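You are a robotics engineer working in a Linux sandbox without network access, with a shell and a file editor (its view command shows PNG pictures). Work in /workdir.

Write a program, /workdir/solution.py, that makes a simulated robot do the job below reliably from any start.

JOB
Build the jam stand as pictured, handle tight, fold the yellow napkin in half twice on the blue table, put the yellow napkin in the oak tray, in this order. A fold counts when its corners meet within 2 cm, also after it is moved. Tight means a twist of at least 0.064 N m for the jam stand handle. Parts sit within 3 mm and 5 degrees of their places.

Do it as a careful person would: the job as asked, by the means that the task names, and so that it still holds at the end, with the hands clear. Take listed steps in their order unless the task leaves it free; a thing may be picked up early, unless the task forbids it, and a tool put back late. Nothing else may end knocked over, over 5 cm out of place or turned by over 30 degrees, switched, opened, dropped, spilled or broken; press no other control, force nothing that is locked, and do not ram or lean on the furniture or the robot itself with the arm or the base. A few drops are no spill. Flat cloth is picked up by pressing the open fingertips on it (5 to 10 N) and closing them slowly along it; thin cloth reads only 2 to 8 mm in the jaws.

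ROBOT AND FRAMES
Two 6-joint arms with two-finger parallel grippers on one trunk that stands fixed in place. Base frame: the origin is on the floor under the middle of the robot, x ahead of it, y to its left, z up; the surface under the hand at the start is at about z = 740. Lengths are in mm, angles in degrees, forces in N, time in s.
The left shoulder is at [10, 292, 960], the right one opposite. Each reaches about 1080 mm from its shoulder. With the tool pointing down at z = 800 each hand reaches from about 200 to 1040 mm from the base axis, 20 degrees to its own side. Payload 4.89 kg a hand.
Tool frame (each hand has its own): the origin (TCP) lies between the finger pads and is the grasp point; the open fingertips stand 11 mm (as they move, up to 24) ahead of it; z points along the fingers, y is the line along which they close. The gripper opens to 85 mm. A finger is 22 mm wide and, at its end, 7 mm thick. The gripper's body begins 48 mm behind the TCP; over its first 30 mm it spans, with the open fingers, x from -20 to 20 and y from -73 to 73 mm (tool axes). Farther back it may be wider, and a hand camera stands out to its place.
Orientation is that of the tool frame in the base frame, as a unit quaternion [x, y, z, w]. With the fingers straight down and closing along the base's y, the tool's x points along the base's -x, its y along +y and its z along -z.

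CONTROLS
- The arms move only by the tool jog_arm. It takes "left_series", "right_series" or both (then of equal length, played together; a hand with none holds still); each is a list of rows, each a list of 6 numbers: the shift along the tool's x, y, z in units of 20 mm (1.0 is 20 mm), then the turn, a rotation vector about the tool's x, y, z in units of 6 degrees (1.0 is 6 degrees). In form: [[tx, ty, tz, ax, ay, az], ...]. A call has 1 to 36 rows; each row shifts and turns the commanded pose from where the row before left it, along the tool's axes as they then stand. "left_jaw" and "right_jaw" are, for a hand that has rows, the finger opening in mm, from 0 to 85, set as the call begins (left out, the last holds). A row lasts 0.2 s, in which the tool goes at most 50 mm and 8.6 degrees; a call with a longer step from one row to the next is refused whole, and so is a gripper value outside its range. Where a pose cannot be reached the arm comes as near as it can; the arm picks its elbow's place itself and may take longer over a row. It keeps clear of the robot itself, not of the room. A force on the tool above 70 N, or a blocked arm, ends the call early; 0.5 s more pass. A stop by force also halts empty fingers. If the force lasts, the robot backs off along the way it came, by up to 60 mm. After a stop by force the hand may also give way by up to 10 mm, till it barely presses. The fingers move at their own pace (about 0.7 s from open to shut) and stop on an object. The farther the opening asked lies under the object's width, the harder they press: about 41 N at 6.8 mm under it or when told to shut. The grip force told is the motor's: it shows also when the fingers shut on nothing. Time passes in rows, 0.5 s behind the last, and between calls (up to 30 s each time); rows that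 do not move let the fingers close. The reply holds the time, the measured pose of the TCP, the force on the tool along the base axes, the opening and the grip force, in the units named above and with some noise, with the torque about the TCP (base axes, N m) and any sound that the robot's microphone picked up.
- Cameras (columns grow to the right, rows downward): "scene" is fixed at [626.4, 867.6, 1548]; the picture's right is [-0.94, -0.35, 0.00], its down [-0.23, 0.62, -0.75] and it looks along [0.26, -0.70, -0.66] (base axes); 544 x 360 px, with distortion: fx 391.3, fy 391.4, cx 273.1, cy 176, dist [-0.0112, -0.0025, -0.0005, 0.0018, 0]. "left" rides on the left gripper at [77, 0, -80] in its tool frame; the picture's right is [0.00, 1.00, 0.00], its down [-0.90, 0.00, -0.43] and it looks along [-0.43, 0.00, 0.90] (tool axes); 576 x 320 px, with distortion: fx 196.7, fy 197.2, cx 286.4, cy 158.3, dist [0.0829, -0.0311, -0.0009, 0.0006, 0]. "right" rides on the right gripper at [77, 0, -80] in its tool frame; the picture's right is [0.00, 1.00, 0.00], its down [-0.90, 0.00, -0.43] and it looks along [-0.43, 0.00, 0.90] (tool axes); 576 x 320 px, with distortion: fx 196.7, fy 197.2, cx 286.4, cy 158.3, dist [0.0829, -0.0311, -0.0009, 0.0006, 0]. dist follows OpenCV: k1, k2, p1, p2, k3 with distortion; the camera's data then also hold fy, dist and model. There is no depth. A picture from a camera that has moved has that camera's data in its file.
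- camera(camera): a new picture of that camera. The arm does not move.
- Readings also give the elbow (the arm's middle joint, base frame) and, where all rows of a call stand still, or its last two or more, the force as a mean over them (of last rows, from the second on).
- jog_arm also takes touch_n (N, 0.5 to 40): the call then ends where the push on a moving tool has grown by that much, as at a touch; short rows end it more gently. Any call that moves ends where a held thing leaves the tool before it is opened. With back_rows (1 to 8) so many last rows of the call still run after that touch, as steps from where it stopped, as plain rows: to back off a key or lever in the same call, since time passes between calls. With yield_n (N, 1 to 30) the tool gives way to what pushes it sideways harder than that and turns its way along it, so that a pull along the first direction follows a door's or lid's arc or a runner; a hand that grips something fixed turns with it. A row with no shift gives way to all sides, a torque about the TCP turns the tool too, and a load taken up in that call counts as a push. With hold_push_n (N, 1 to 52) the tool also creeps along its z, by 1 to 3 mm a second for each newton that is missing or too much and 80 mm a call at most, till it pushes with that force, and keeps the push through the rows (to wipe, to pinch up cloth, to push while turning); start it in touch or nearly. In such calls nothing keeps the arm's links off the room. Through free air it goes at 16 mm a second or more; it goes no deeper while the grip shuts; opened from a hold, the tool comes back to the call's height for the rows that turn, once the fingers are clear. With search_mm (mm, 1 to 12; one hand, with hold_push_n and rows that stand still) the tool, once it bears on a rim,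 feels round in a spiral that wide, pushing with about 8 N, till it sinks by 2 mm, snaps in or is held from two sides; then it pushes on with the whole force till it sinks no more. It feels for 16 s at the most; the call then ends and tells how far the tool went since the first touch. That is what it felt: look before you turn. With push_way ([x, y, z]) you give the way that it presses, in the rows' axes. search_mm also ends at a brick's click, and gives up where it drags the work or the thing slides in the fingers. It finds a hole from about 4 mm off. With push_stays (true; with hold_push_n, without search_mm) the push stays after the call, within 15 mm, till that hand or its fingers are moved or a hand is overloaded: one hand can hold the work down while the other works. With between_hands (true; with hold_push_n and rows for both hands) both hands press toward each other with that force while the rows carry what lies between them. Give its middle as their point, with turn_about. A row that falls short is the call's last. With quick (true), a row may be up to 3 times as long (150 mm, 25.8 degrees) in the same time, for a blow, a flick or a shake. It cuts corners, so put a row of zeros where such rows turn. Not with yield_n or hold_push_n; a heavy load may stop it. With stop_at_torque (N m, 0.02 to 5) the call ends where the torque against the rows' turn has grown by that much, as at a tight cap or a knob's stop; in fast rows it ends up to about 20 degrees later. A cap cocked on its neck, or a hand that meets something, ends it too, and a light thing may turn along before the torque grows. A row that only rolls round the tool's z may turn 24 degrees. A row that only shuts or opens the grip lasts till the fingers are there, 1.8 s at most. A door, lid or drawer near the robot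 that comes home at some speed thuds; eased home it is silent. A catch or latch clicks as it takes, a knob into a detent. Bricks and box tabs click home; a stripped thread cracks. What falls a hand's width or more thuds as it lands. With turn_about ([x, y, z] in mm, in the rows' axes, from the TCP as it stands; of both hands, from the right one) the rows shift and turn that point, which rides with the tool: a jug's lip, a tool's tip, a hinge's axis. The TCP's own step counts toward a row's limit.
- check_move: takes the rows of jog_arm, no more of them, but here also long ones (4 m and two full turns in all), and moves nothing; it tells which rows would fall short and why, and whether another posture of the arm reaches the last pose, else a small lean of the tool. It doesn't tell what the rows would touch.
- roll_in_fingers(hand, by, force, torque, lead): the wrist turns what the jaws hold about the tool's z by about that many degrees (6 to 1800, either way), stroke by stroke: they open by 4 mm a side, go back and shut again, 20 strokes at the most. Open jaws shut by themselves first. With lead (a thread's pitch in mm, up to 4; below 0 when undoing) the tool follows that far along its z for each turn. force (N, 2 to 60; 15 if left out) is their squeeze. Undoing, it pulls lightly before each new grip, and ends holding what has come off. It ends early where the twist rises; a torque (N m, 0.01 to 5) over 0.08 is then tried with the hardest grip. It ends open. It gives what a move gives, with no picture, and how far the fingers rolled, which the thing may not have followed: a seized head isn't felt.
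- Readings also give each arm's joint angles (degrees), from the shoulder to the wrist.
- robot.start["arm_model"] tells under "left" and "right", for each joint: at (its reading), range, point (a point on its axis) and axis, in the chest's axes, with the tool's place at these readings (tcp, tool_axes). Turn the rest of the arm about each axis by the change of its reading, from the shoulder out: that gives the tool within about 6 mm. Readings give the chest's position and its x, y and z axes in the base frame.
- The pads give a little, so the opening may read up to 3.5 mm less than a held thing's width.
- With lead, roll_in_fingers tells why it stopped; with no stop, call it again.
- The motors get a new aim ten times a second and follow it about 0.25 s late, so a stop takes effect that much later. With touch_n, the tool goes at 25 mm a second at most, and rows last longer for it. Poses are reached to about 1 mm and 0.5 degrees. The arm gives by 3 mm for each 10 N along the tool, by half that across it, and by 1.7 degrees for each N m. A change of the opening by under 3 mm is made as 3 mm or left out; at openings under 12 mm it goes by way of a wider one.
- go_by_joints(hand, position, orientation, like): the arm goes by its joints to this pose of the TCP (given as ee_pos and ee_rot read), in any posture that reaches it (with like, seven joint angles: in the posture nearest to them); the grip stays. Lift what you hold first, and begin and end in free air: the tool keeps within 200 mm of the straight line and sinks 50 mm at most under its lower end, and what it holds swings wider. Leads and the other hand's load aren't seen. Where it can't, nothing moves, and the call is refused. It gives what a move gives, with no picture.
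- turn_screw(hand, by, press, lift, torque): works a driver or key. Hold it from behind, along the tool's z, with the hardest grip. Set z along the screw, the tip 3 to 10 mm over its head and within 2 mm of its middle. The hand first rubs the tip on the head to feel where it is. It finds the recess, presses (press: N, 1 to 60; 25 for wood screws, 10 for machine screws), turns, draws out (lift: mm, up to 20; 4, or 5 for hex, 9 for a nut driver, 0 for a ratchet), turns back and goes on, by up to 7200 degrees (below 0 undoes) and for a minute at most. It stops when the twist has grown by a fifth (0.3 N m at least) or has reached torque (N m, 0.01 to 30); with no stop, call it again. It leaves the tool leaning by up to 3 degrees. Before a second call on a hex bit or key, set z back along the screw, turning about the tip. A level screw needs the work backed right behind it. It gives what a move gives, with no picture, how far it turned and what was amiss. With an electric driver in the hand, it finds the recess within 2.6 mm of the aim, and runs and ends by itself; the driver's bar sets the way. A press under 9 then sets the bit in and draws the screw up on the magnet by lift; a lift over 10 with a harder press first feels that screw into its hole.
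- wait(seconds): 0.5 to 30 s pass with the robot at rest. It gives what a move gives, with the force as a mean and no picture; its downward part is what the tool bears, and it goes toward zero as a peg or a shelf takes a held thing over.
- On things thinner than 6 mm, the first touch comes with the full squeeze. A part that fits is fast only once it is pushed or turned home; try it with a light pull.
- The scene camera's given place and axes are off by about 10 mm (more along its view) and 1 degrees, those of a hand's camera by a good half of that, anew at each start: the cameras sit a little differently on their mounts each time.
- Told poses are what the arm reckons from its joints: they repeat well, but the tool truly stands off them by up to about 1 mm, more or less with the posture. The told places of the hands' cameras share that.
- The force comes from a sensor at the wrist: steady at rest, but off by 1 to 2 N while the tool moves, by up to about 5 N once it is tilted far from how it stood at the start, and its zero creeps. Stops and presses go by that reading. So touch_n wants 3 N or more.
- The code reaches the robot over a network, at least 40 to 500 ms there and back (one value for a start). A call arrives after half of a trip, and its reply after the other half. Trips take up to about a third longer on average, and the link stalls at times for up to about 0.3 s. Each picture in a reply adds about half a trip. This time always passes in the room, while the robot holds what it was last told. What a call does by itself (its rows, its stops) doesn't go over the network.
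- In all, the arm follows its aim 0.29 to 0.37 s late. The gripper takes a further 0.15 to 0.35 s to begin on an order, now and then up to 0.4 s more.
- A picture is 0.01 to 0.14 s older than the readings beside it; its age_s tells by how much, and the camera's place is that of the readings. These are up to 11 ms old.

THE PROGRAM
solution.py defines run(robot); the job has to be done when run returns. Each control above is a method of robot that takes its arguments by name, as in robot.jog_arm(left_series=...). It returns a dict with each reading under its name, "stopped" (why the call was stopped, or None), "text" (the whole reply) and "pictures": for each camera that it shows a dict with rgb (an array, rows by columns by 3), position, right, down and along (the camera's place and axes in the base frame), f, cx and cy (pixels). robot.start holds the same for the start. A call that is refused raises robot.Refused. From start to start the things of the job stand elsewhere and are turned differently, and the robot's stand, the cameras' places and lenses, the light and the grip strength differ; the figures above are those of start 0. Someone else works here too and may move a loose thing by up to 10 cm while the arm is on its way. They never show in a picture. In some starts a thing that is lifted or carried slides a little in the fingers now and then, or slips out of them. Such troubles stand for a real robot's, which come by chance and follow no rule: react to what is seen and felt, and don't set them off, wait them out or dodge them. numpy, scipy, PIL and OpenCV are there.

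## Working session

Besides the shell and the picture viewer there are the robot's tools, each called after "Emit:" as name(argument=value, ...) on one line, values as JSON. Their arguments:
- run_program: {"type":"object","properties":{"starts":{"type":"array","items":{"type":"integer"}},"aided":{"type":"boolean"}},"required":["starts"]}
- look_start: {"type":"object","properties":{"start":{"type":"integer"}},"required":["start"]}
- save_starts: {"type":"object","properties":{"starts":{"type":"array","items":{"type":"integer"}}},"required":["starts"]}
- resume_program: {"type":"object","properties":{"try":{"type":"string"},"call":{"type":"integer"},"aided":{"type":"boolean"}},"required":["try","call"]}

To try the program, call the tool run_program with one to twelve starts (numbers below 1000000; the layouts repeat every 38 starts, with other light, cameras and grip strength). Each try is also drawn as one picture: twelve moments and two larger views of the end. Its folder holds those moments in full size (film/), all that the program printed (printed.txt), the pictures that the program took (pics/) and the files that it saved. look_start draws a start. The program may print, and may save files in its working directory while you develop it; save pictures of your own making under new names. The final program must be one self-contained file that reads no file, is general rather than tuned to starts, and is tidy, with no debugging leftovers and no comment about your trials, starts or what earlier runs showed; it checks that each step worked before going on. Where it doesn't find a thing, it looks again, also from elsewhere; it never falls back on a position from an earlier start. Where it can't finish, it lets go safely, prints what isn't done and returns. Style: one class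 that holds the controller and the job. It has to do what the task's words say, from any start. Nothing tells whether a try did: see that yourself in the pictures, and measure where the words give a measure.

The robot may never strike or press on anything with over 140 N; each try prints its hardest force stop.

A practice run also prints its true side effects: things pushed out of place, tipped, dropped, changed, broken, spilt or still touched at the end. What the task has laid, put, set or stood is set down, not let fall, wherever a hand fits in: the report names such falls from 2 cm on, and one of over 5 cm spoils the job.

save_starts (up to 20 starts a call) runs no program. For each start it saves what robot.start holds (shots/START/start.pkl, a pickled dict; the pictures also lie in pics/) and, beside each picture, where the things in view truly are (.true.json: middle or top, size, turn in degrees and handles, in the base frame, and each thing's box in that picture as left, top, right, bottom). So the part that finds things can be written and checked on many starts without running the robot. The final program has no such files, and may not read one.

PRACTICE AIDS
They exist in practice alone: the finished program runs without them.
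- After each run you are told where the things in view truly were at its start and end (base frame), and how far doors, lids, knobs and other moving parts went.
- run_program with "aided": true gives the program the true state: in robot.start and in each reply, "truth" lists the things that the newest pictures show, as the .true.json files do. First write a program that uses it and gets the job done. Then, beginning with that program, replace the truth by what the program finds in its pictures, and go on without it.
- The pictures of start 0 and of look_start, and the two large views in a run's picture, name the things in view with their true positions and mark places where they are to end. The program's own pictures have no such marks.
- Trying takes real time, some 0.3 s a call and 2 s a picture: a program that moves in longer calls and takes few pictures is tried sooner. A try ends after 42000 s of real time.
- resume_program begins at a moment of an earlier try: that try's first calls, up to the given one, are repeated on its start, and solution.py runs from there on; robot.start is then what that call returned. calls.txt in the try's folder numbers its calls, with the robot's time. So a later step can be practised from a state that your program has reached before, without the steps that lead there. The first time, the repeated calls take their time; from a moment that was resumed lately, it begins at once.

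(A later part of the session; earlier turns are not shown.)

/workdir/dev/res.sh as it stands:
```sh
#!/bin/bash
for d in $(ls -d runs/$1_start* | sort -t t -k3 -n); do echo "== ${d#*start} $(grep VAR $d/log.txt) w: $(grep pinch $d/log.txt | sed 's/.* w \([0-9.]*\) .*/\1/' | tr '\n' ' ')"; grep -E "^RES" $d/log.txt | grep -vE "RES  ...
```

Emit:
run_program(starts=[0,1,3,4,6,7,8,9,11,12,13,16], aided=true)

```text
start 0: the program ran to its end; ended at 82 s after 36 calls; force stops 0; side effects: none; picture: runs/011_start0/film.png
truly, at the start (base frame, mm): jam stand base middle [686.0, -294.0, 755.0], turned -94.0 degrees; marmalade pot middle [827.0, -198.0, 770.0], turned -97.0 degrees; jam pot lid middle [920.0, -272.0, 754.0], turned -82.0 degrees; raspberry jam pot middle [796.0, -308.0, 770.0], turned -99.0 degrees; jam pot lid middle [918.0, -349.0, 754.0], turned -91.0 degrees; jam spoon middle [822.0, -463.0, 804.0], turned -94.0 degrees; jam spoon middle [874.0, -467.0, 804.0], turned -94.0 degrees; jam stand handle middle [1033.0, -222.0, 751.0], turned -166.0 degrees; yellow napkin middle [835.0, 25.0, 741.0], its own corners [[637.0, 177.0, 741.0], [679.0, -172.0, 741.0], [1034.0, -129.0, 741.0], [991.0, 221.0, 741.0]], 99% lying open; blue table top [960.0, 20.0, 740.0], turned -90.0 degrees; napkin tray top [903.0, 428.0, 745.0], turned -87.0 degrees; spoon block middle [848.0, -465.0, 751.0], turned -94.0 degrees
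truly, at the end (base frame, mm): jam stand base middle [686.0, -294.0, 755.0], turned -94.0 degrees; marmalade pot middle [827.0, -198.0, 770.0], turned -97.0 degrees; jam pot lid middle [920.0, -272.0, 754.0], turned -82.0 degrees; raspberry jam pot middle [796.0, -308.0, 770.0], turned -99.0 degrees; jam pot lid middle [918.0, -349.0, 754.0], turned -91.0 degrees; jam spoon middle [822.0, -463.0, 804.0], turned -94.0 degrees; jam spoon middle [874.0, -467.0, 804.0], turned -94.0 degrees; jam stand handle middle [1033.0, -222.0, 751.0], turned -166.0 degrees; yellow napkin middle [904.0, 404.0, 747.0], its own corners [[989.0, 312.0, 753.0], [978.0, 310.0, 759.0], [1002.0, 344.0, 746.0], [989.0, 318.0, 746.0]], 27% lying open; blue table top [960.0, 20.0, 740.0], turned -90.0 degrees; napkin tray top [903.0, 428.0, 745.0], turned -87.0 degrees; oak tray middle [903.0, 428.0, 757.0], turned -87.0 degrees; leaflet middle [1162.0, 207.0, 873.0], turned -92.0 degrees; toast rack middle [1210.0, 520.0, 800.0], turned -78.0 degrees; spoon block middle [848.0, -465.0, 751.0], turned -94.0 degrees

start 1: the program ran to its end; ended at 78 s after 32 calls; force stops 0; side effects: none; picture: runs/011_start1/film.png
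truly, at the start (base frame, mm): jam stand base middle [704.0, -285.0, 755.0], turned -93.0 degrees; marmalade pot middle [822.0, -205.0, 770.0], turned -96.0 degrees; jam pot lid middle [928.0, -221.0, 754.0], turned -99.0 degrees; raspberry jam pot middle [800.0, -281.0, 770.0], turned -88.0 degrees; jam pot lid middle [888.0, -361.0, 754.0], turned -81.0 degrees; jam spoon middle [851.0, -464.0, 804.0], turned -98.0 degrees; jam spoon middle [903.0, -471.0, 804.0], turned -98.0 degrees; jam stand handle middle [1040.0, -272.0, 751.0], turned -144.0 degrees; yellow napkin middle [835.0, 25.0, 741.0], its own corners [[637.0, 177.0, 741.0], [679.0, -172.0, 741.0], [1034.0, -129.0, 741.0], [991.0, 221.0, 741.0]], 99% lying open; blue table top [960.0, 20.0, 740.0], turned -90.0 degrees; napkin tray top [812.0, 425.0, 745.0], turned -91.0 degrees
truly, at the end (base frame, mm): jam stand base middle [704.0, -285.0, 755.0], turned -93.0 degrees; marmalade pot middle [822.0, -205.0, 770.0], turned -96.0 degrees; jam pot lid middle [928.0, -221.0, 754.0], turned -99.0 degrees; raspberry jam pot middle [800.0, -281.0, 770.0], turned -88.0 degrees; jam pot lid middle [888.0, -361.0, 754.0], turned -81.0 degrees; jam spoon middle [851.0, -464.0, 804.0], turned -98.0 degrees; jam spoon middle [903.0, -471.0, 804.0], turned -98.0 degrees; jam stand handle middle [1040.0, -272.0, 751.0], turned -144.0 degrees; yellow napkin middle [804.0, 395.0, 748.0], its own corners [[879.0, 302.0, 766.0], [879.0, 301.0, 767.0], [912.0, 347.0, 746.0], [882.0, 309.0, 747.0]], 28% lying open; blue table top [960.0, 20.0, 740.0], turned -90.0 degrees; napkin tray top [812.0, 425.0, 745.0], turned -91.0 degrees; oak tray middle [812.0, 425.0, 757.0], turned -91.0 degrees

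start 3: the program ran to its end; ended at 77 s after 36 calls; force stops 0; side effects: none; picture: runs/011_start3/film.png
truly, at the start (base frame, mm): jam stand base middle [684.0, -273.0, 755.0], turned -89.0 degrees; marmalade pot middle [793.0, -251.0, 770.0], turned -86.0 degrees; jam pot lid middle [913.0, -189.0, 754.0], turned -73.0 degrees; raspberry jam pot middle [804.0, -328.0, 770.0], turned -84.0 degrees; jam pot lid middle [835.0, -411.0, 754.0], turned -102.0 degrees; jam spoon middle [703.0, -433.0, 804.0], turned -91.0 degrees; jam spoon middle [755.0, -433.0, 804.0], turned -91.0 degrees; jam stand handle middle [1019.0, -276.0, 751.0], turned 164.0 degrees; yellow napkin middle [835.0, 25.0, 741.0], its own corners [[637.0, 177.0, 741.0], [679.0, -172.0, 741.0], [1034.0, -129.0, 741.0], [991.0, 221.0, 741.0]], 99% lying open; blue table top [960.0, 20.0, 740.0], turned -90.0 degrees; napkin tray top [939.0, 374.0, 745.0], turned -91.0 degrees; spoon block middle [729.0, -433.0, 751.0], turned -91.0 degrees; oak tray middle [939.0, 374.0, 757.0], turned -91.0 degrees
truly, at the end (base frame, mm): jam stand base middle [684.0, -273.0, 755.0], turned -89.0 degrees; marmalade pot middle [793.0, -251.0, 770.0], turned -86.0 degrees; jam pot lid middle [913.0, -189.0, 754.0], turned -73.0 degrees; raspberry jam pot middle [804.0, -328.0, 770.0], turned -84.0 degrees; jam pot lid middle [835.0, -411.0, 754.0], turned -102.0 degrees; jam spoon middle [703.0, -433.0, 804.0], turned -91.0 degrees; jam spoon middle [755.0, -433.0, 804.0], turned -91.0 degrees; jam stand handle middle [1019.0, -276.0, 751.0], turned 164.0 degrees; yellow napkin middle [920.0, 336.0, 752.0], its own corners [[924.0, 210.0, 771.0], [920.0, 232.0, 807.0],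 [1044.0, 297.0, 746.0], [1017.0, 265.0, 746.0]], 31% lying open; blue table top [960.0, 20.0, 740.0], turned -90.0 degrees; napkin tray top [939.0, 374.0, 745.0], turned -91.0 degrees; oak tray middle [939.0, 374.0, 757.0], turned -91.0 degrees; spoon block middle [729.0, -433.0, 751.0], turned -91.0 degrees; toast rack middle [1210.0, 520.0, 800.0], turned -78.0 degrees; leaflet middle [1202.0, 169.0, 873.0], turned -91.0 degrees

start 4: the program ran to its end; ended at 80 s after 33 calls; force stops 0; side effects: none; picture: runs/011_start4/film.png
truly, at the start (base frame, mm): jam stand base middle [682.0, -297.0, 755.0], turned -92.0 degrees; marmalade pot middle [806.0, -239.0, 770.0], turned -96.0 degrees; jam pot lid middle [882.0, -289.0, 754.0], turned -87.0 degrees; raspberry jam pot middle [808.0, -329.0, 770.0], turned -89.0 degrees; jam pot lid middle [963.0, -352.0, 754.0], turned -106.0 degrees; jam spoon middle [852.0, -455.0, 804.0], turned -90.0 degrees; jam spoon middle [904.0, -455.0, 804.0], turned -90.0 degrees; jam stand handle middle [955.0, -234.0, 751.0], turned -169.0 degrees; yellow napkin middle [835.0, 25.0, 741.0], its own corners [[637.0, 177.0, 741.0], [679.0, -172.0, 741.0], [1034.0, -129.0, 741.0], [991.0, 221.0, 741.0]], 99% lying open; blue table top [960.0, 20.0, 740.0], turned -90.0 degrees; napkin tray top [763.0, 411.0, 745.0], turned -86.0 degrees; spoon block middle [878.0, -455.0, 751.0], turned -90.0 degrees; oak tray middle [763.0, 411.0, 757.0], turned -86.0 degrees
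truly, at the end (base frame, mm): jam stand base middle [682.0, -297.0, 755.0], turned -92.0 degrees; marmalade pot middle [806.0, -239.0, 770.0], turned -96.0 degrees; jam pot lid middle [882.0, -289.0, 754.0], turned -87.0 degrees; raspberry jam pot middle [808.0, -329.0, 770.0], turned -89.0 degrees; jam pot lid middle [963.0, -352.0, 754.0], turned -106.0 degrees; jam spoon middle [852.0, -455.0, 804.0], turned -90.0 degrees; jam spoon middle [904.0, -455.0, 804.0], turned -90.0 degrees; jam stand handle middle [955.0, -234.0, 751.0], turned -169.0 degrees; yellow napkin middle [762.0, 401.0, 748.0], its own corners [[828.0, 294.0, 755.0], [851.0, 321.0, 746.0], [866.0, 346.0, 746.0], [851.0, 315.0, 746.0]], 28% lying open; blue table top [960.0, 20.0, 740.0], turned -90.0 degrees; napkin tray top [763.0, 411.0, 745.0], turned -86.0 degrees; oak tray middle [763.0, 411.0, 757.0], turned -86.0 degrees

start 6: the program ran to its end; ended at 83 s after 32 calls; force stops 0; side effects: none; picture: runs/011_start6/film.png
truly, at the start (base frame, mm): jam stand base middle [672.0, -300.0, 755.0], turned -87.0 degrees; marmalade pot middle [865.0, -198.0, 770.0], turned -96.0 degrees; jam pot lid middle [889.0, -283.0, 754.0], turned -86.0 degrees; raspberry jam pot middle [804.0, -333.0, 770.0], turned -88.0 degrees; jam pot lid middle [920.0, -392.0, 754.0], turned -95.0 degrees; jam spoon middle [791.0, -435.0, 804.0], turned -95.0 degrees; jam spoon middle [843.0, -440.0, 804.0], turned -95.0 degrees; jam stand handle middle [978.0, -275.0, 751.0], turned -163.0 degrees; yellow napkin middle [835.0, 25.0, 741.0], its own corners [[637.0, 177.0, 741.0], [679.0, -172.0, 741.0], [1034.0, -129.0, 741.0], [991.0, 221.0, 741.0]], 99% lying open; blue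 table top [960.0, 20.0, 740.0], turned -90.0 degrees; napkin tray top [904.0, 417.0, 745.0], turned -74.0 degrees; spoon block middle [817.0, -438.0, 751.0], turned -95.0 degrees
truly, at the end (base frame, mm): jam stand base middle [672.0, -300.0, 755.0], turned -87.0 degrees; marmalade pot middle [865.0, -198.0, 770.0], turned -96.0 degrees; jam pot lid middle [889.0, -283.0, 754.0], turned -86.0 degrees; raspberry jam pot middle [804.0, -333.0, 770.0], turned -88.0 degrees; jam pot lid middle [920.0, -392.0, 754.0], turned -95.0 degrees; jam spoon middle [791.0, -435.0, 804.0], turned -95.0 degrees; jam spoon middle [843.0, -440.0, 804.0], turned -95.0 degrees; jam stand handle middle [978.0, -275.0, 751.0], turned -163.0 degrees; yellow napkin middle [872.0, 387.0, 751.0], its own corners [[918.0, 290.0, 785.0], [905.0, 290.0, 778.0], [934.0, 300.0, 762.0], [928.0, 296.0, 772.0]], 24% lying open; blue table top [960.0, 20.0, 740.0], turned -90.0 degrees; napkin tray top [904.0, 417.0, 745.0], turned -74.0 degrees; oak tray middle [904.0, 417.0, 757.0], turned -74.0 degrees; toast rack middle [1210.0, 520.0, 800.0], turned -78.0 degrees; spoon block middle [817.0, -438.0, 751.0], turned -95.0 degrees

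start 7: the program ran to its end; ended at 77 s after 36 calls; force stops 0; side effects: none; picture: runs/011_start7/film.png
truly, at the start (base frame, mm): jam stand base middle [695.0, -276.0, 755.0], turned -92.0 degrees; marmalade pot middle [866.0, -183.0, 770.0], turned -91.0 degrees; jam pot lid middle [887.0, -259.0, 754.0], turned -92.0 degrees; raspberry jam pot middle [802.0, -283.0, 770.0], turned -86.0 degrees; jam pot lid middle [903.0, -359.0, 754.0], turned -64.0 degrees; jam spoon middle [720.0, -414.0, 804.0], turned -99.0 degrees; jam spoon middle [771.0, -422.0, 804.0], turned -99.0 degrees; jam stand handle middle [1006.0, -234.0, 751.0], turned 177.0 degrees; yellow napkin middle [835.0, 25.0, 741.0], its own corners [[637.0, 177.0, 741.0], [679.0, -172.0, 741.0], [1034.0, -129.0, 741.0], [991.0, 221.0, 741.0]], 99% lying open; blue table top [960.0, 20.0, 740.0], turned -90.0 degrees; napkin tray top [881.0, 395.0, 745.0], turned -89.0 degrees; spoon block middle [745.0, -418.0, 751.0], turned -99.0 degrees
truly, at the end (base frame, mm): jam stand base middle [695.0, -276.0, 755.0], turned -92.0 degrees; marmalade pot middle [866.0, -183.0, 770.0], turned -91.0 degrees; jam pot lid middle [887.0, -259.0, 754.0], turned -92.0 degrees; raspberry jam pot middle [802.0, -283.0, 770.0], turned -86.0 degrees; jam pot lid middle [903.0, -359.0, 754.0], turned -64.0 degrees; jam spoon middle [720.0, -414.0, 804.0], turned -99.0 degrees; jam spoon middle [771.0, -422.0, 804.0], turned -99.0 degrees; jam stand handle middle [1006.0, -234.0, 751.0], turned 177.0 degrees; yellow napkin middle [878.0, 402.0, 749.0], its own corners [[945.0, 324.0, 746.0], [973.0, 308.0, 746.0], [975.0, 311.0, 747.0], [943.0, 327.0, 745.0]], 28% lying open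; blue table top [960.0, 20.0, 740.0], turned -90.0 degrees; napkin tray top [881.0, 395.0, 745.0], turned -89.0 degrees; oak tray middle [881.0, 395.0, 757.0], turned -89.0 degrees; spoon block middle [745.0, -418.0, 751.0], turned -99.0 degrees; leaflet middle [1193.0, 205.0, 873.0], turned -93.0 degrees; toast rack middle [1210.0, 520.0, 800.0], turned -78.0 degrees

start 8: the program ran to its end; ended at 76 s after 30 calls; force stops 0; side effects: none; picture: runs/011_start8/film.png
truly, at the start (base frame, mm): jam stand base middle [673.0, -339.0, 755.0], turned -94.0 degrees; marmalade pot middle [803.0, -200.0, 770.0], turned -80.0 degrees; jam pot lid middle [854.0, -296.0, 754.0], turned -84.0 degrees; raspberry jam pot middle [774.0, -337.0, 770.0], turned -84.0 degrees; jam pot lid middle [942.0, -409.0, 754.0], turned -97.0 degrees; jam spoon middle [779.0, -446.0, 804.0], turned -89.0 degrees; jam spoon middle [831.0, -445.0, 804.0], turned -89.0 degrees; jam stand handle middle [963.0, -209.0, 751.0], turned 178.0 degrees; yellow napkin middle [835.0, 25.0, 741.0], its own corners [[637.0, 177.0, 741.0], [679.0, -172.0, 741.0], [1034.0, -129.0, 741.0], [991.0, 221.0, 741.0]], 99% lying open; blue table top [960.0, 20.0, 740.0], turned -90.0 degrees; napkin tray top [955.0, 385.0, 745.0], turned -91.0 degrees; spoon block middle [805.0, -446.0, 751.0], turned -89.0 degrees
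truly, at the end (base frame, mm): jam stand base middle [673.0, -339.0, 755.0], turned -94.0 degrees; marmalade pot middle [803.0, -200.0, 770.0], turned -80.0 degrees; jam pot lid middle [854.0, -296.0, 754.0], turned -84.0 degrees; raspberry jam pot middle [774.0, -337.0, 770.0], turned -84.0 degrees; jam pot lid middle [942.0, -409.0, 754.0], turned -97.0 degrees; jam spoon middle [779.0, -446.0, 804.0], turned -89.0 degrees; jam spoon middle [831.0, -445.0, 804.0], turned -89.0 degrees; jam stand handle middle [963.0, -209.0, 751.0], turned 178.0 degrees; yellow napkin middle [989.0, 358.0, 750.0], its own corners [[1076.0, 296.0, 767.0], [1076.0, 287.0, 769.0], [1083.0, 311.0, 792.0], [1075.0, 294.0, 758.0]], 26% lying open; blue table top [960.0, 20.0, 740.0], turned -90.0 degrees; napkin tray top [955.0, 385.0, 745.0], turned -91.0 degrees; oak tray middle [955.0, 385.0, 757.0], turned -91.0 degrees; toast rack middle [1210.0, 520.0, 800.0], turned -78.0 degrees; leaflet middle [1204.0, 140.0, 873.0], turned -90.0 degrees; spoon block middle [805.0, -446.0, 751.0], turned -89.0 degrees

start 9: the program ran to its end; ended at 71 s after 29 calls; force stops 0; side effects: none; picture: runs/011_start9/film.png
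truly, at the start (base frame, mm): jam stand base middle [688.0, -317.0, 755.0], turned -90.0 degrees; marmalade pot middle [800.0, -236.0, 770.0], turned -76.0 degrees; jam pot lid middle [909.0, -254.0, 754.0], turned -107.0 degrees; raspberry jam pot middle [785.0, -315.0, 770.0], turned -88.0 degrees; jam pot lid middle [960.0, -398.0, 754.0], turned -76.0 degrees; jam spoon middle [840.0, -456.0, 804.0], turned -66.0 degrees; jam spoon middle [887.0, -434.0, 804.0], turned -66.0 degrees; jam stand handle middle [999.0, -230.0, 751.0], turned 164.0 degrees; yellow napkin middle [835.0, 25.0, 741.0], its own corners [[637.0, 177.0, 741.0], [679.0, -172.0, 741.0], [1034.0, -129.0, 741.0], [991.0, 221.0, 741.0]], 99% lying open; blue table top [960.0, 20.0, 740.0], turned -90.0 degrees; napkin tray top [879.0, 431.0, 745.0], turned -68.0 degrees; oak tray middle [879.0, 431.0, 757.0], turned -68.0 degrees
truly, at the end (base frame, mm): jam stand base middle [688.0, -317.0, 755.0], turned -90.0 degrees; marmalade pot middle [800.0, -236.0, 770.0], turned -76.0 degrees; jam pot lid middle [909.0, -254.0, 754.0], turned -107.0 degrees; raspberry jam pot middle [785.0, -315.0, 770.0], turned -88.0 degrees; jam pot lid middle [960.0, -398.0, 754.0], turned -76.0 degrees; jam spoon middle [840.0, -456.0, 804.0], turned -66.0 degrees; jam spoon middle [887.0, -434.0, 804.0], turned -66.0 degrees; jam stand handle middle [999.0, -230.0, 751.0], turned 164.0 degrees; yellow napkin middle [879.0, 420.0, 748.0], its own corners [[966.0, 335.0, 759.0], [992.0, 374.0, 746.0], [994.0, 381.0, 747.0], [985.0, 387.0, 746.0]], 27% lying open; blue table top [960.0, 20.0, 740.0], turned -90.0 degrees; napkin tray top [879.0, 431.0, 745.0], turned -68.0 degrees; oak tray middle [879.0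, 431.0, 757.0], turned -68.0 degrees; toast rack middle [1210.0, 520.0, 800.0], turned -78.0 degrees; spoon block middle [863.0, -445.0, 751.0], turned -66.0 degrees

start 11: the program ran to its end; ended at 81 s after 36 calls; force stops 0; side effects: none; picture: runs/011_start11/film.png
truly, at the start (base frame, mm): jam stand base middle [690.0, -272.0, 755.0], turned -93.0 degrees; marmalade pot middle [802.0, -249.0, 770.0], turned -91.0 degrees; jam pot lid middle [879.0, -261.0, 754.0], turned -98.0 degrees; raspberry jam pot middle [794.0, -324.0, 770.0], turned -94.0 degrees; jam pot lid middle [919.0, -349.0, 754.0], turned -99.0 degrees; jam spoon middle [717.0, -423.0, 804.0], turned -80.0 degrees; jam spoon middle [768.0, -414.0, 804.0], turned -80.0 degrees; jam stand handle middle [952.0, -220.0, 751.0], turned -175.0 degrees; yellow napkin middle [835.0, 25.0, 741.0], its own corners [[637.0, 177.0, 741.0], [679.0, -172.0, 741.0], [1034.0, -129.0, 741.0], [991.0, 221.0, 741.0]], 99% lying open; blue table top [960.0, 20.0, 740.0], turned -90.0 degrees; napkin tray top [847.0, 379.0, 745.0], turned -83.0 degrees; spoon block middle [743.0, -419.0, 751.0], turned -80.0 degrees; oak tray middle [847.0, 379.0, 757.0], turned -83.0 degrees
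truly, at the end (base frame, mm): jam stand base middle [690.0, -272.0, 755.0], turned -93.0 degrees; marmalade pot middle [802.0, -249.0, 770.0], turned -91.0 degrees; jam pot lid middle [879.0, -261.0, 754.0], turned -98.0 degrees; raspberry jam pot middle [794.0, -324.0, 770.0], turned -94.0 degrees; jam pot lid middle [919.0, -349.0, 754.0], turned -99.0 degrees; jam spoon middle [717.0, -423.0, 804.0], turned -80.0 degrees; jam spoon middle [768.0, -414.0, 804.0], turned -80.0 degrees; jam stand handle middle [952.0, -220.0, 751.0], turned -175.0 degrees; yellow napkin middle [859.0, 362.0, 748.0], its own corners [[963.0, 285.0, 746.0], [966.0, 312.0, 747.0], [969.0, 324.0, 747.0], [963.0, 307.0, 746.0]], 28% lying open; blue table top [960.0, 20.0, 740.0], turned -90.0 degrees; napkin tray top [847.0, 379.0, 745.0], turned -83.0 degrees; oak tray middle [847.0, 379.0, 757.0], turned -83.0 degrees; spoon block middle [743.0, -419.0, 751.0], turned -80.0 degrees; toast rack middle [1210.0, 520.0, 800.0], turned -78.0 degrees; leaflet middle [1206.0, 164.0, 873.0], turned -90.0 degrees

start 12: the program ran to its end; ended at 98 s after 38 calls; force stops 0; side effects: none; picture: runs/011_start12/film.png
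truly, at the start (base frame, mm): jam stand base middle [687.0, -274.0, 755.0], turned -83.0 degrees; marmalade pot middle [873.0, -192.0, 770.0], turned -100.0 degrees; jam pot lid middle [903.0, -271.0, 754.0], turned -91.0 degrees; raspberry jam pot middle [807.0, -308.0, 770.0], turned -94.0 degrees; jam pot lid middle [969.0, -360.0, 754.0], turned -81.0 degrees; jam spoon middle [740.0, -436.0, 804.0], turned -104.0 degrees; jam spoon middle [790.0, -449.0, 804.0], turned -104.0 degrees; jam stand handle middle [1005.0, -213.0, 751.0], turned -174.0 degrees; yellow napkin middle [835.0, 25.0, 741.0], its own corners [[637.0, 177.0, 741.0], [679.0, -172.0, 741.0], [1034.0, -129.0, 741.0], [991.0, 221.0, 741.0]], 99% lying open; blue table top [960.0, 20.0, 740.0], turned -90.0 degrees; napkin tray top [804.0, 416.0, 745.0], turned -78.0 degrees; spoon block middle [765.0, -443.0, 751.0], turned -104.0 degrees
truly, at the end (base frame, mm): jam stand base middle [687.0, -274.0, 755.0], turned -83.0 degrees; marmalade pot middle [873.0, -192.0, 770.0], turned -100.0 degrees; jam pot lid middle [903.0, -271.0, 754.0], turned -91.0 degrees; raspberry jam pot middle [807.0, -308.0, 770.0], turned -94.0 degrees; jam pot lid middle [969.0, -360.0, 754.0], turned -81.0 degrees; jam spoon middle [740.0, -436.0, 804.0], turned -104.0 degrees; jam spoon middle [790.0, -449.0, 804.0], turned -104.0 degrees; jam stand handle middle [1005.0, -213.0, 751.0], turned -174.0 degrees; yellow napkin middle [725.0, 77.0, 743.0], its own corners [[802.0, -9.0, 741.0], [800.0, -18.0, 741.0], [814.0, -17.0, 741.0], [806.0, -1.0, 741.0]], 27% lying open; blue table top [960.0, 20.0, 740.0], turned -90.0 degrees; napkin tray top [804.0, 416.0, 745.0], turned -78.0 degrees; oak tray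 middle [804.0, 416.0, 757.0], turned -78.0 degrees; spoon block middle [765.0, -443.0, 751.0], turned -104.0 degrees

start 13: the program ran to its end; ended at 81 s after 36 calls; force stops 0; side effects: none; picture: runs/011_start13/film.png
truly, at the start (base frame, mm): jam stand base middle [686.0, -325.0, 755.0], turned -95.0 degrees; marmalade pot middle [821.0, -199.0, 770.0], turned -99.0 degrees; jam pot lid middle [911.0, -228.0, 754.0], turned -121.0 degrees; raspberry jam pot middle [796.0, -297.0, 770.0], turned -98.0 degrees; jam pot lid middle [928.0, -340.0, 754.0], turned -80.0 degrees; jam spoon middle [806.0, -471.0, 804.0], turned -80.0 degrees; jam spoon middle [857.0, -462.0, 804.0], turned -80.0 degrees; jam stand handle middle [1024.0, -253.0, 751.0], turned 174.0 degrees; yellow napkin middle [835.0, 25.0, 741.0], its own corners [[637.0, 177.0, 741.0], [679.0, -172.0, 741.0], [1034.0, -129.0, 741.0], [991.0, 221.0, 741.0]], 99% lying open; blue table top [960.0, 20.0, 740.0], turned -90.0 degrees; napkin tray top [826.0, 414.0, 745.0], turned -84.0 degrees; spoon block middle [832.0, -467.0, 751.0], turned -80.0 degrees
truly, at the end (base frame, mm): jam stand base middle [686.0, -325.0, 755.0], turned -95.0 degrees; marmalade pot middle [821.0, -199.0, 770.0], turned -99.0 degrees; jam pot lid middle [911.0, -228.0, 754.0], turned -121.0 degrees; raspberry jam pot middle [796.0, -297.0, 770.0], turned -98.0 degrees; jam pot lid middle [928.0, -340.0, 754.0], turned -80.0 degrees; jam spoon middle [806.0, -471.0, 804.0], turned -80.0 degrees; jam spoon middle [857.0, -462.0, 804.0], turned -80.0 degrees; jam stand handle middle [1024.0, -253.0, 751.0], turned 174.0 degrees; yellow napkin middle [858.0, 367.0, 753.0], its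 own corners [[958.0, 305.0, 765.0], [951.0, 303.0, 774.0], [959.0, 347.0, 786.0], [957.0, 335.0, 761.0]], 26% lying open; blue table top [960.0, 20.0, 740.0], turned -90.0 degrees; napkin tray top [826.0, 414.0, 745.0], turned -84.0 degrees; oak tray middle [826.0, 414.0, 757.0], turned -84.0 degrees; toast rack middle [1210.0, 520.0, 800.0], turned -78.0 degrees; spoon block middle [832.0, -467.0, 751.0], turned -80.0 degrees

start 16: the program ran to its end; ended at 76 s after 35 calls; force stops 0; side effects: none; picture: runs/011_start16/film.png
truly, at the start (base frame, mm): jam stand base middle [683.0, -274.0, 755.0], turned -93.0 degrees; marmalade pot middle [786.0, -234.0, 770.0], turned -109.0 degrees; jam pot lid middle [916.0, -218.0, 754.0], turned -70.0 degrees; raspberry jam pot middle [796.0, -322.0, 770.0], turned -83.0 degrees; jam pot lid middle [918.0, -398.0, 754.0], turned -77.0 degrees; jam spoon middle [718.0, -450.0, 804.0], turned -75.0 degrees; jam spoon middle [769.0, -437.0, 804.0], turned -75.0 degrees; jam stand handle middle [1022.0, -272.0, 751.0], turned -165.0 degrees; yellow napkin middle [835.0, 25.0, 741.0], its own corners [[637.0, 177.0, 741.0], [679.0, -172.0, 741.0], [1034.0, -129.0, 741.0], [991.0, 221.0, 741.0]], 99% lying open; blue table top [960.0, 20.0, 740.0], turned -90.0 degrees; napkin tray top [818.0, 412.0, 745.0], turned -97.0 degrees; spoon block middle [743.0, -443.0, 751.0], turned -75.0 degrees; oak tray middle [818.0, 412.0, 757.0], turned -97.0 degrees
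truly, at the end (base frame, mm): jam stand base middle [683.0, -274.0, 755.0], turned -93.0 degrees; marmalade pot middle [786.0, -234.0, 770.0], turned -109.0 degrees; jam pot lid middle [916.0, -218.0, 754.0], turned -70.0 degrees; raspberry jam pot middle [796.0, -322.0, 770.0], turned -83.0 degrees; jam pot lid middle [918.0, -398.0, 754.0], turned -77.0 degrees; jam spoon middle [718.0, -450.0, 804.0], turned -75.0 degrees; jam spoon middle [769.0, -437.0, 804.0], turned -75.0 degrees; jam stand handle middle [1022.0, -272.0, 751.0], turned -165.0 degrees; yellow napkin middle [789.0, 361.0, 754.0], its own corners [[713.0, 298.0, 741.0], [744.0, 253.0, 746.0], [918.0, 320.0, 747.0], [906.0, 288.0, 746.0]], 34% lying open; blue table top [960.0, 20.0, 740.0], turned -90.0 degrees; napkin tray top [818.0, 412.0, 745.0], turned -97.0 degrees; oak tray middle [818.0, 412.0, 757.0], turned -97.0 degrees; spoon block middle [743.0, -443.0, 751.0], turned -75.0 degrees
```

```bash
cd /workdir; dev/res.sh 011
```

```text
== 0 VAR (50, 20, -16, 'B', 12, 'wipe', 30, 44, 6, 4, 0) w: 2.4 2.4 6.0 2.1 9.9 
hang    21  A[ 3 20] B[-6 18] D[ 0 21] top 934
fold2   17  A[7 2] B[-4 -3] D[ 7 10] top 760
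edge at 34.0 from corners 185.0
shut3   17  A[7 2] B[-4 -3] D[ 7 10] top 784
tray    44  A[-15 -31] B[-26 -33] D[-14 -25] top 765
== 1 VAR (60, 20, -16, 'B', 12, 'wipe', 30, 44, 6, 0, 0) w: 2.0 2.0 4.0 2.4 1.6 
hang    19  A[-12  11] B[-1  7] D[-5 13] top 940
fold2   17  A[-5 -6] B[-2 -4] D[2 9] top 762
edge at 75.0 from corners 182.0
shut3   16  A[ -9 -13] B[ -6 -11] D[-3  2] top 767
tray    60  A[-32 -46] B[-32 -47] D[-29 -39] top 771
== 3 VAR (50, 20, -9, 'B', 12, 'wipe', 35, 50, 6, 4, 6) w: 2.4 1.9 6.0 3.6 1.9 
hang   102  A[-72  71] B[-88  16] D[ 1 19] top 933
fold2  116  A[-74  16] B[-107  -40] D[1 1] top 770
edge at 36.0 from corners 186.0
shut3  120  A[-76  17] B[-113  -39] D[-2 -2] top 774
tray   153  A[-118  -89] B[-123  -67] D[-26 -32] top 807
== 4 VAR (60, 25, -9, 'B', 8, 'wipe', 25, 40, 10, 1, 5) w: 2.4 2.4 6.5 4.1 9.2 
hang    46  A[-38  18] B[-1  8] D[-3 15] top 932
fold2   46  A[-31 -34] B[-6 -9] D[-3 -2] top 766
edge at 44.0 from corners 182.0
shut3   48  A[-31 -36] B[-6 -9] D[-3 -2] top 766
tray    65  A[-42 -49] B[-17 -24] D[-17 -30] top 767
== 6 VAR (50, 30, -16, 'A', 12, 'wipe', 40, 56, 10, 0, 5) w: 2.0 2.5 3.9 7.6 1.7 
hang    24  A[12  7] B[0 4] D[10 22] top 935
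fold2   23  A[ 7 -4] B[-3 -3] D[14 12] top 770
edge at 61.0 from corners 201.0
shut3   24  A[  6 -20] B[ -8 -16] D[13 -5] top 784
tray    35  A[-18  -5] B[-31  -2] D[-7 -2] top 797
== 7 VAR (70, 20, -12, 'B', 12, 'stand', 18, 60, 4, 4, 4) w: 2.3 2.0 3.9 3.1 2.7 
hang    45  A[-36  19] B[-1  8] D[-40  20] top 934
fold2   60  A[-45  26] B[-1  2] D[-50  33] top 781
edge at 26.0 from corners 158.0
shut3   58  A[-45  22] B[0 2] D[-50  29] top 787
tray    36  A[-30  14] B[-2 -3] D[-32  17] top 792
== 8 VAR (50, 20, -25, 'B', 12, 'end', 0, 36, 0, 0, 0, 0.15) w: 2.0 2.0 2.0 5.2 2.4 
hang    51  A[-21  30] B[-41  -1] D[-17  29] top 936
fold2   46  A[-30 -13] B[-37 -28] D[-27  -3] top 775
edge at 8.0 from corners 160.0
shut3   41  A[-30 -11] B[-34 -22] D[-30  -5] top 776
tray    39  A[ -7 -15] B[ -7 -24] D[ -8 -17] top 792
== 9 VAR (60, 15, -12, 'B', 12, 'slide') w: 1.9 1.9 4.9 3.0 2.7 
hang    46  A[-32  26] B[-2  4] D[-5 30] top 940
fold2   65  A[-33 -21] B[-2  1] D[-6 38] top 773
shut3   66  A[-31 -24] B[-2  0] D[-7 37] top 788
tray    57  A[-43 -32] B[-4 -6] D[-6  9] top 770
== 11 VAR (50, 15, -9, 'A', 12, 'wipe', 30, 44, 3, 4, 8, 0.3) w: 2.0 2.3 2.9 2.3 9.9 
hang    29  A[ 2 15] B[-1 12] D[ 5 28] top 939
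fold2   24  A[ -7 -11] B[-4 -5] D[ 2 11] top 765
edge at 22.0 from corners 168.0
shut3   24  A[ -9 -14] B[-5 -5] D[1 8] top 771
tray    39  A[-11 -38] B[ -4 -12] D[ -8 -16] top 766
== 12 VAR (60, 20, -12, 'B', 12, 'wipe', 45, 60, 6, 5, 4, 0.5, -3, 0, 190) w: 2.6 1.9 6.7 3.2 0.0 
hang    28  A[-6 20] B[-16   2] D[-3 27] top 937
fold2   18  A[-13   7] B[-15  -2] D[-8 15] top 766
edge at -60.0 from corners 30.0
shut3   19  A[-12   9] B[-14   0] D[-8 17] top 766
tray    18  A[-10  10] B[-14   2] D[-4 17] top 766
== 13 VAR (40, 20, -6, 'B', 12, 'wipe', 30, 44, 6, 4, 5, 0.12) w: 2.4 2.4 3.6 2.4 2.0 
hang    61  A[-40  26] B[-52  17] D[ 7 18] top 937
fold2   57  A[-39 -19] B[-47 -28] D[-4 10] top 765
edge at 32.0 from corners 195.0
shut3   57  A[-43 -19] B[-50 -27] D[-7  9] top 763
tray    47  A[ -5 -42] B[-13 -43] D[ -3 -12] top 803
L close err [ 0.1 -0.8  0.1] 0.3 t 65.4 [780.9, 149.2, 765.8omman 
== 16 VAR (60, 20, -12, 'B', 12, 'wipe', 20, 36, 6, 3, 6, 0.5, 0, 4) w: 2.4 2.4 10.9 10.5 2.0 
hang   198  A[-157  119] B[-153  -20] D[-5  4] top 927
fold2  186  A[-170   75] B[-165  -73] D[-10   5] top 785
edge at 26.0 from corners 162.0
shut3  186  A[-170   76] B[-165  -72] D[-10   6] top 784
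tray   206  A[-201  -47] B[-165  -88] D[ -8 -33] top 796
```

```bash
cd /workdir && ls && ls dev runs | head -120
```

```text
__pycache__
dev
pics
runs
shots
solution.py
start0
view
dev:
base.py
crop.py
e1.py
e2.py
e3.py
e4.py
e5.py
e6.py
e7.py
e8.py
jam6.py
kin.py
mont.py
nap6.py
nap7.py
nap8.py
reach.py
res.sh
sheet.py
show.sh

runs:
003_start0
004_start0
005_start0
006_start0
006_start1
006_start2
006_start3
007_start0
007_start1
007_start2
007_start3
007_start4
007_start5
007_start6
007_start7
008_start0
008_start1
008_start2
008_start3
008_start4
008_start5
009_start0
009_start11
009_start12
009_start13
009_start14
009_start16
009_start19
009_start2
009_start24
009_start4
009_start6
009_start7
010_start0
010_start1
010_start11
010_start12
010_start13
010_start16
010_start3
010_start4
010_start6
010_start7
010_start8
010_start9
011_start0
011_start1
011_start11
011_start12
011_start13
011_start16
011_start3
011_start4
011_start6
011_start7
011_start8
011_start9
```

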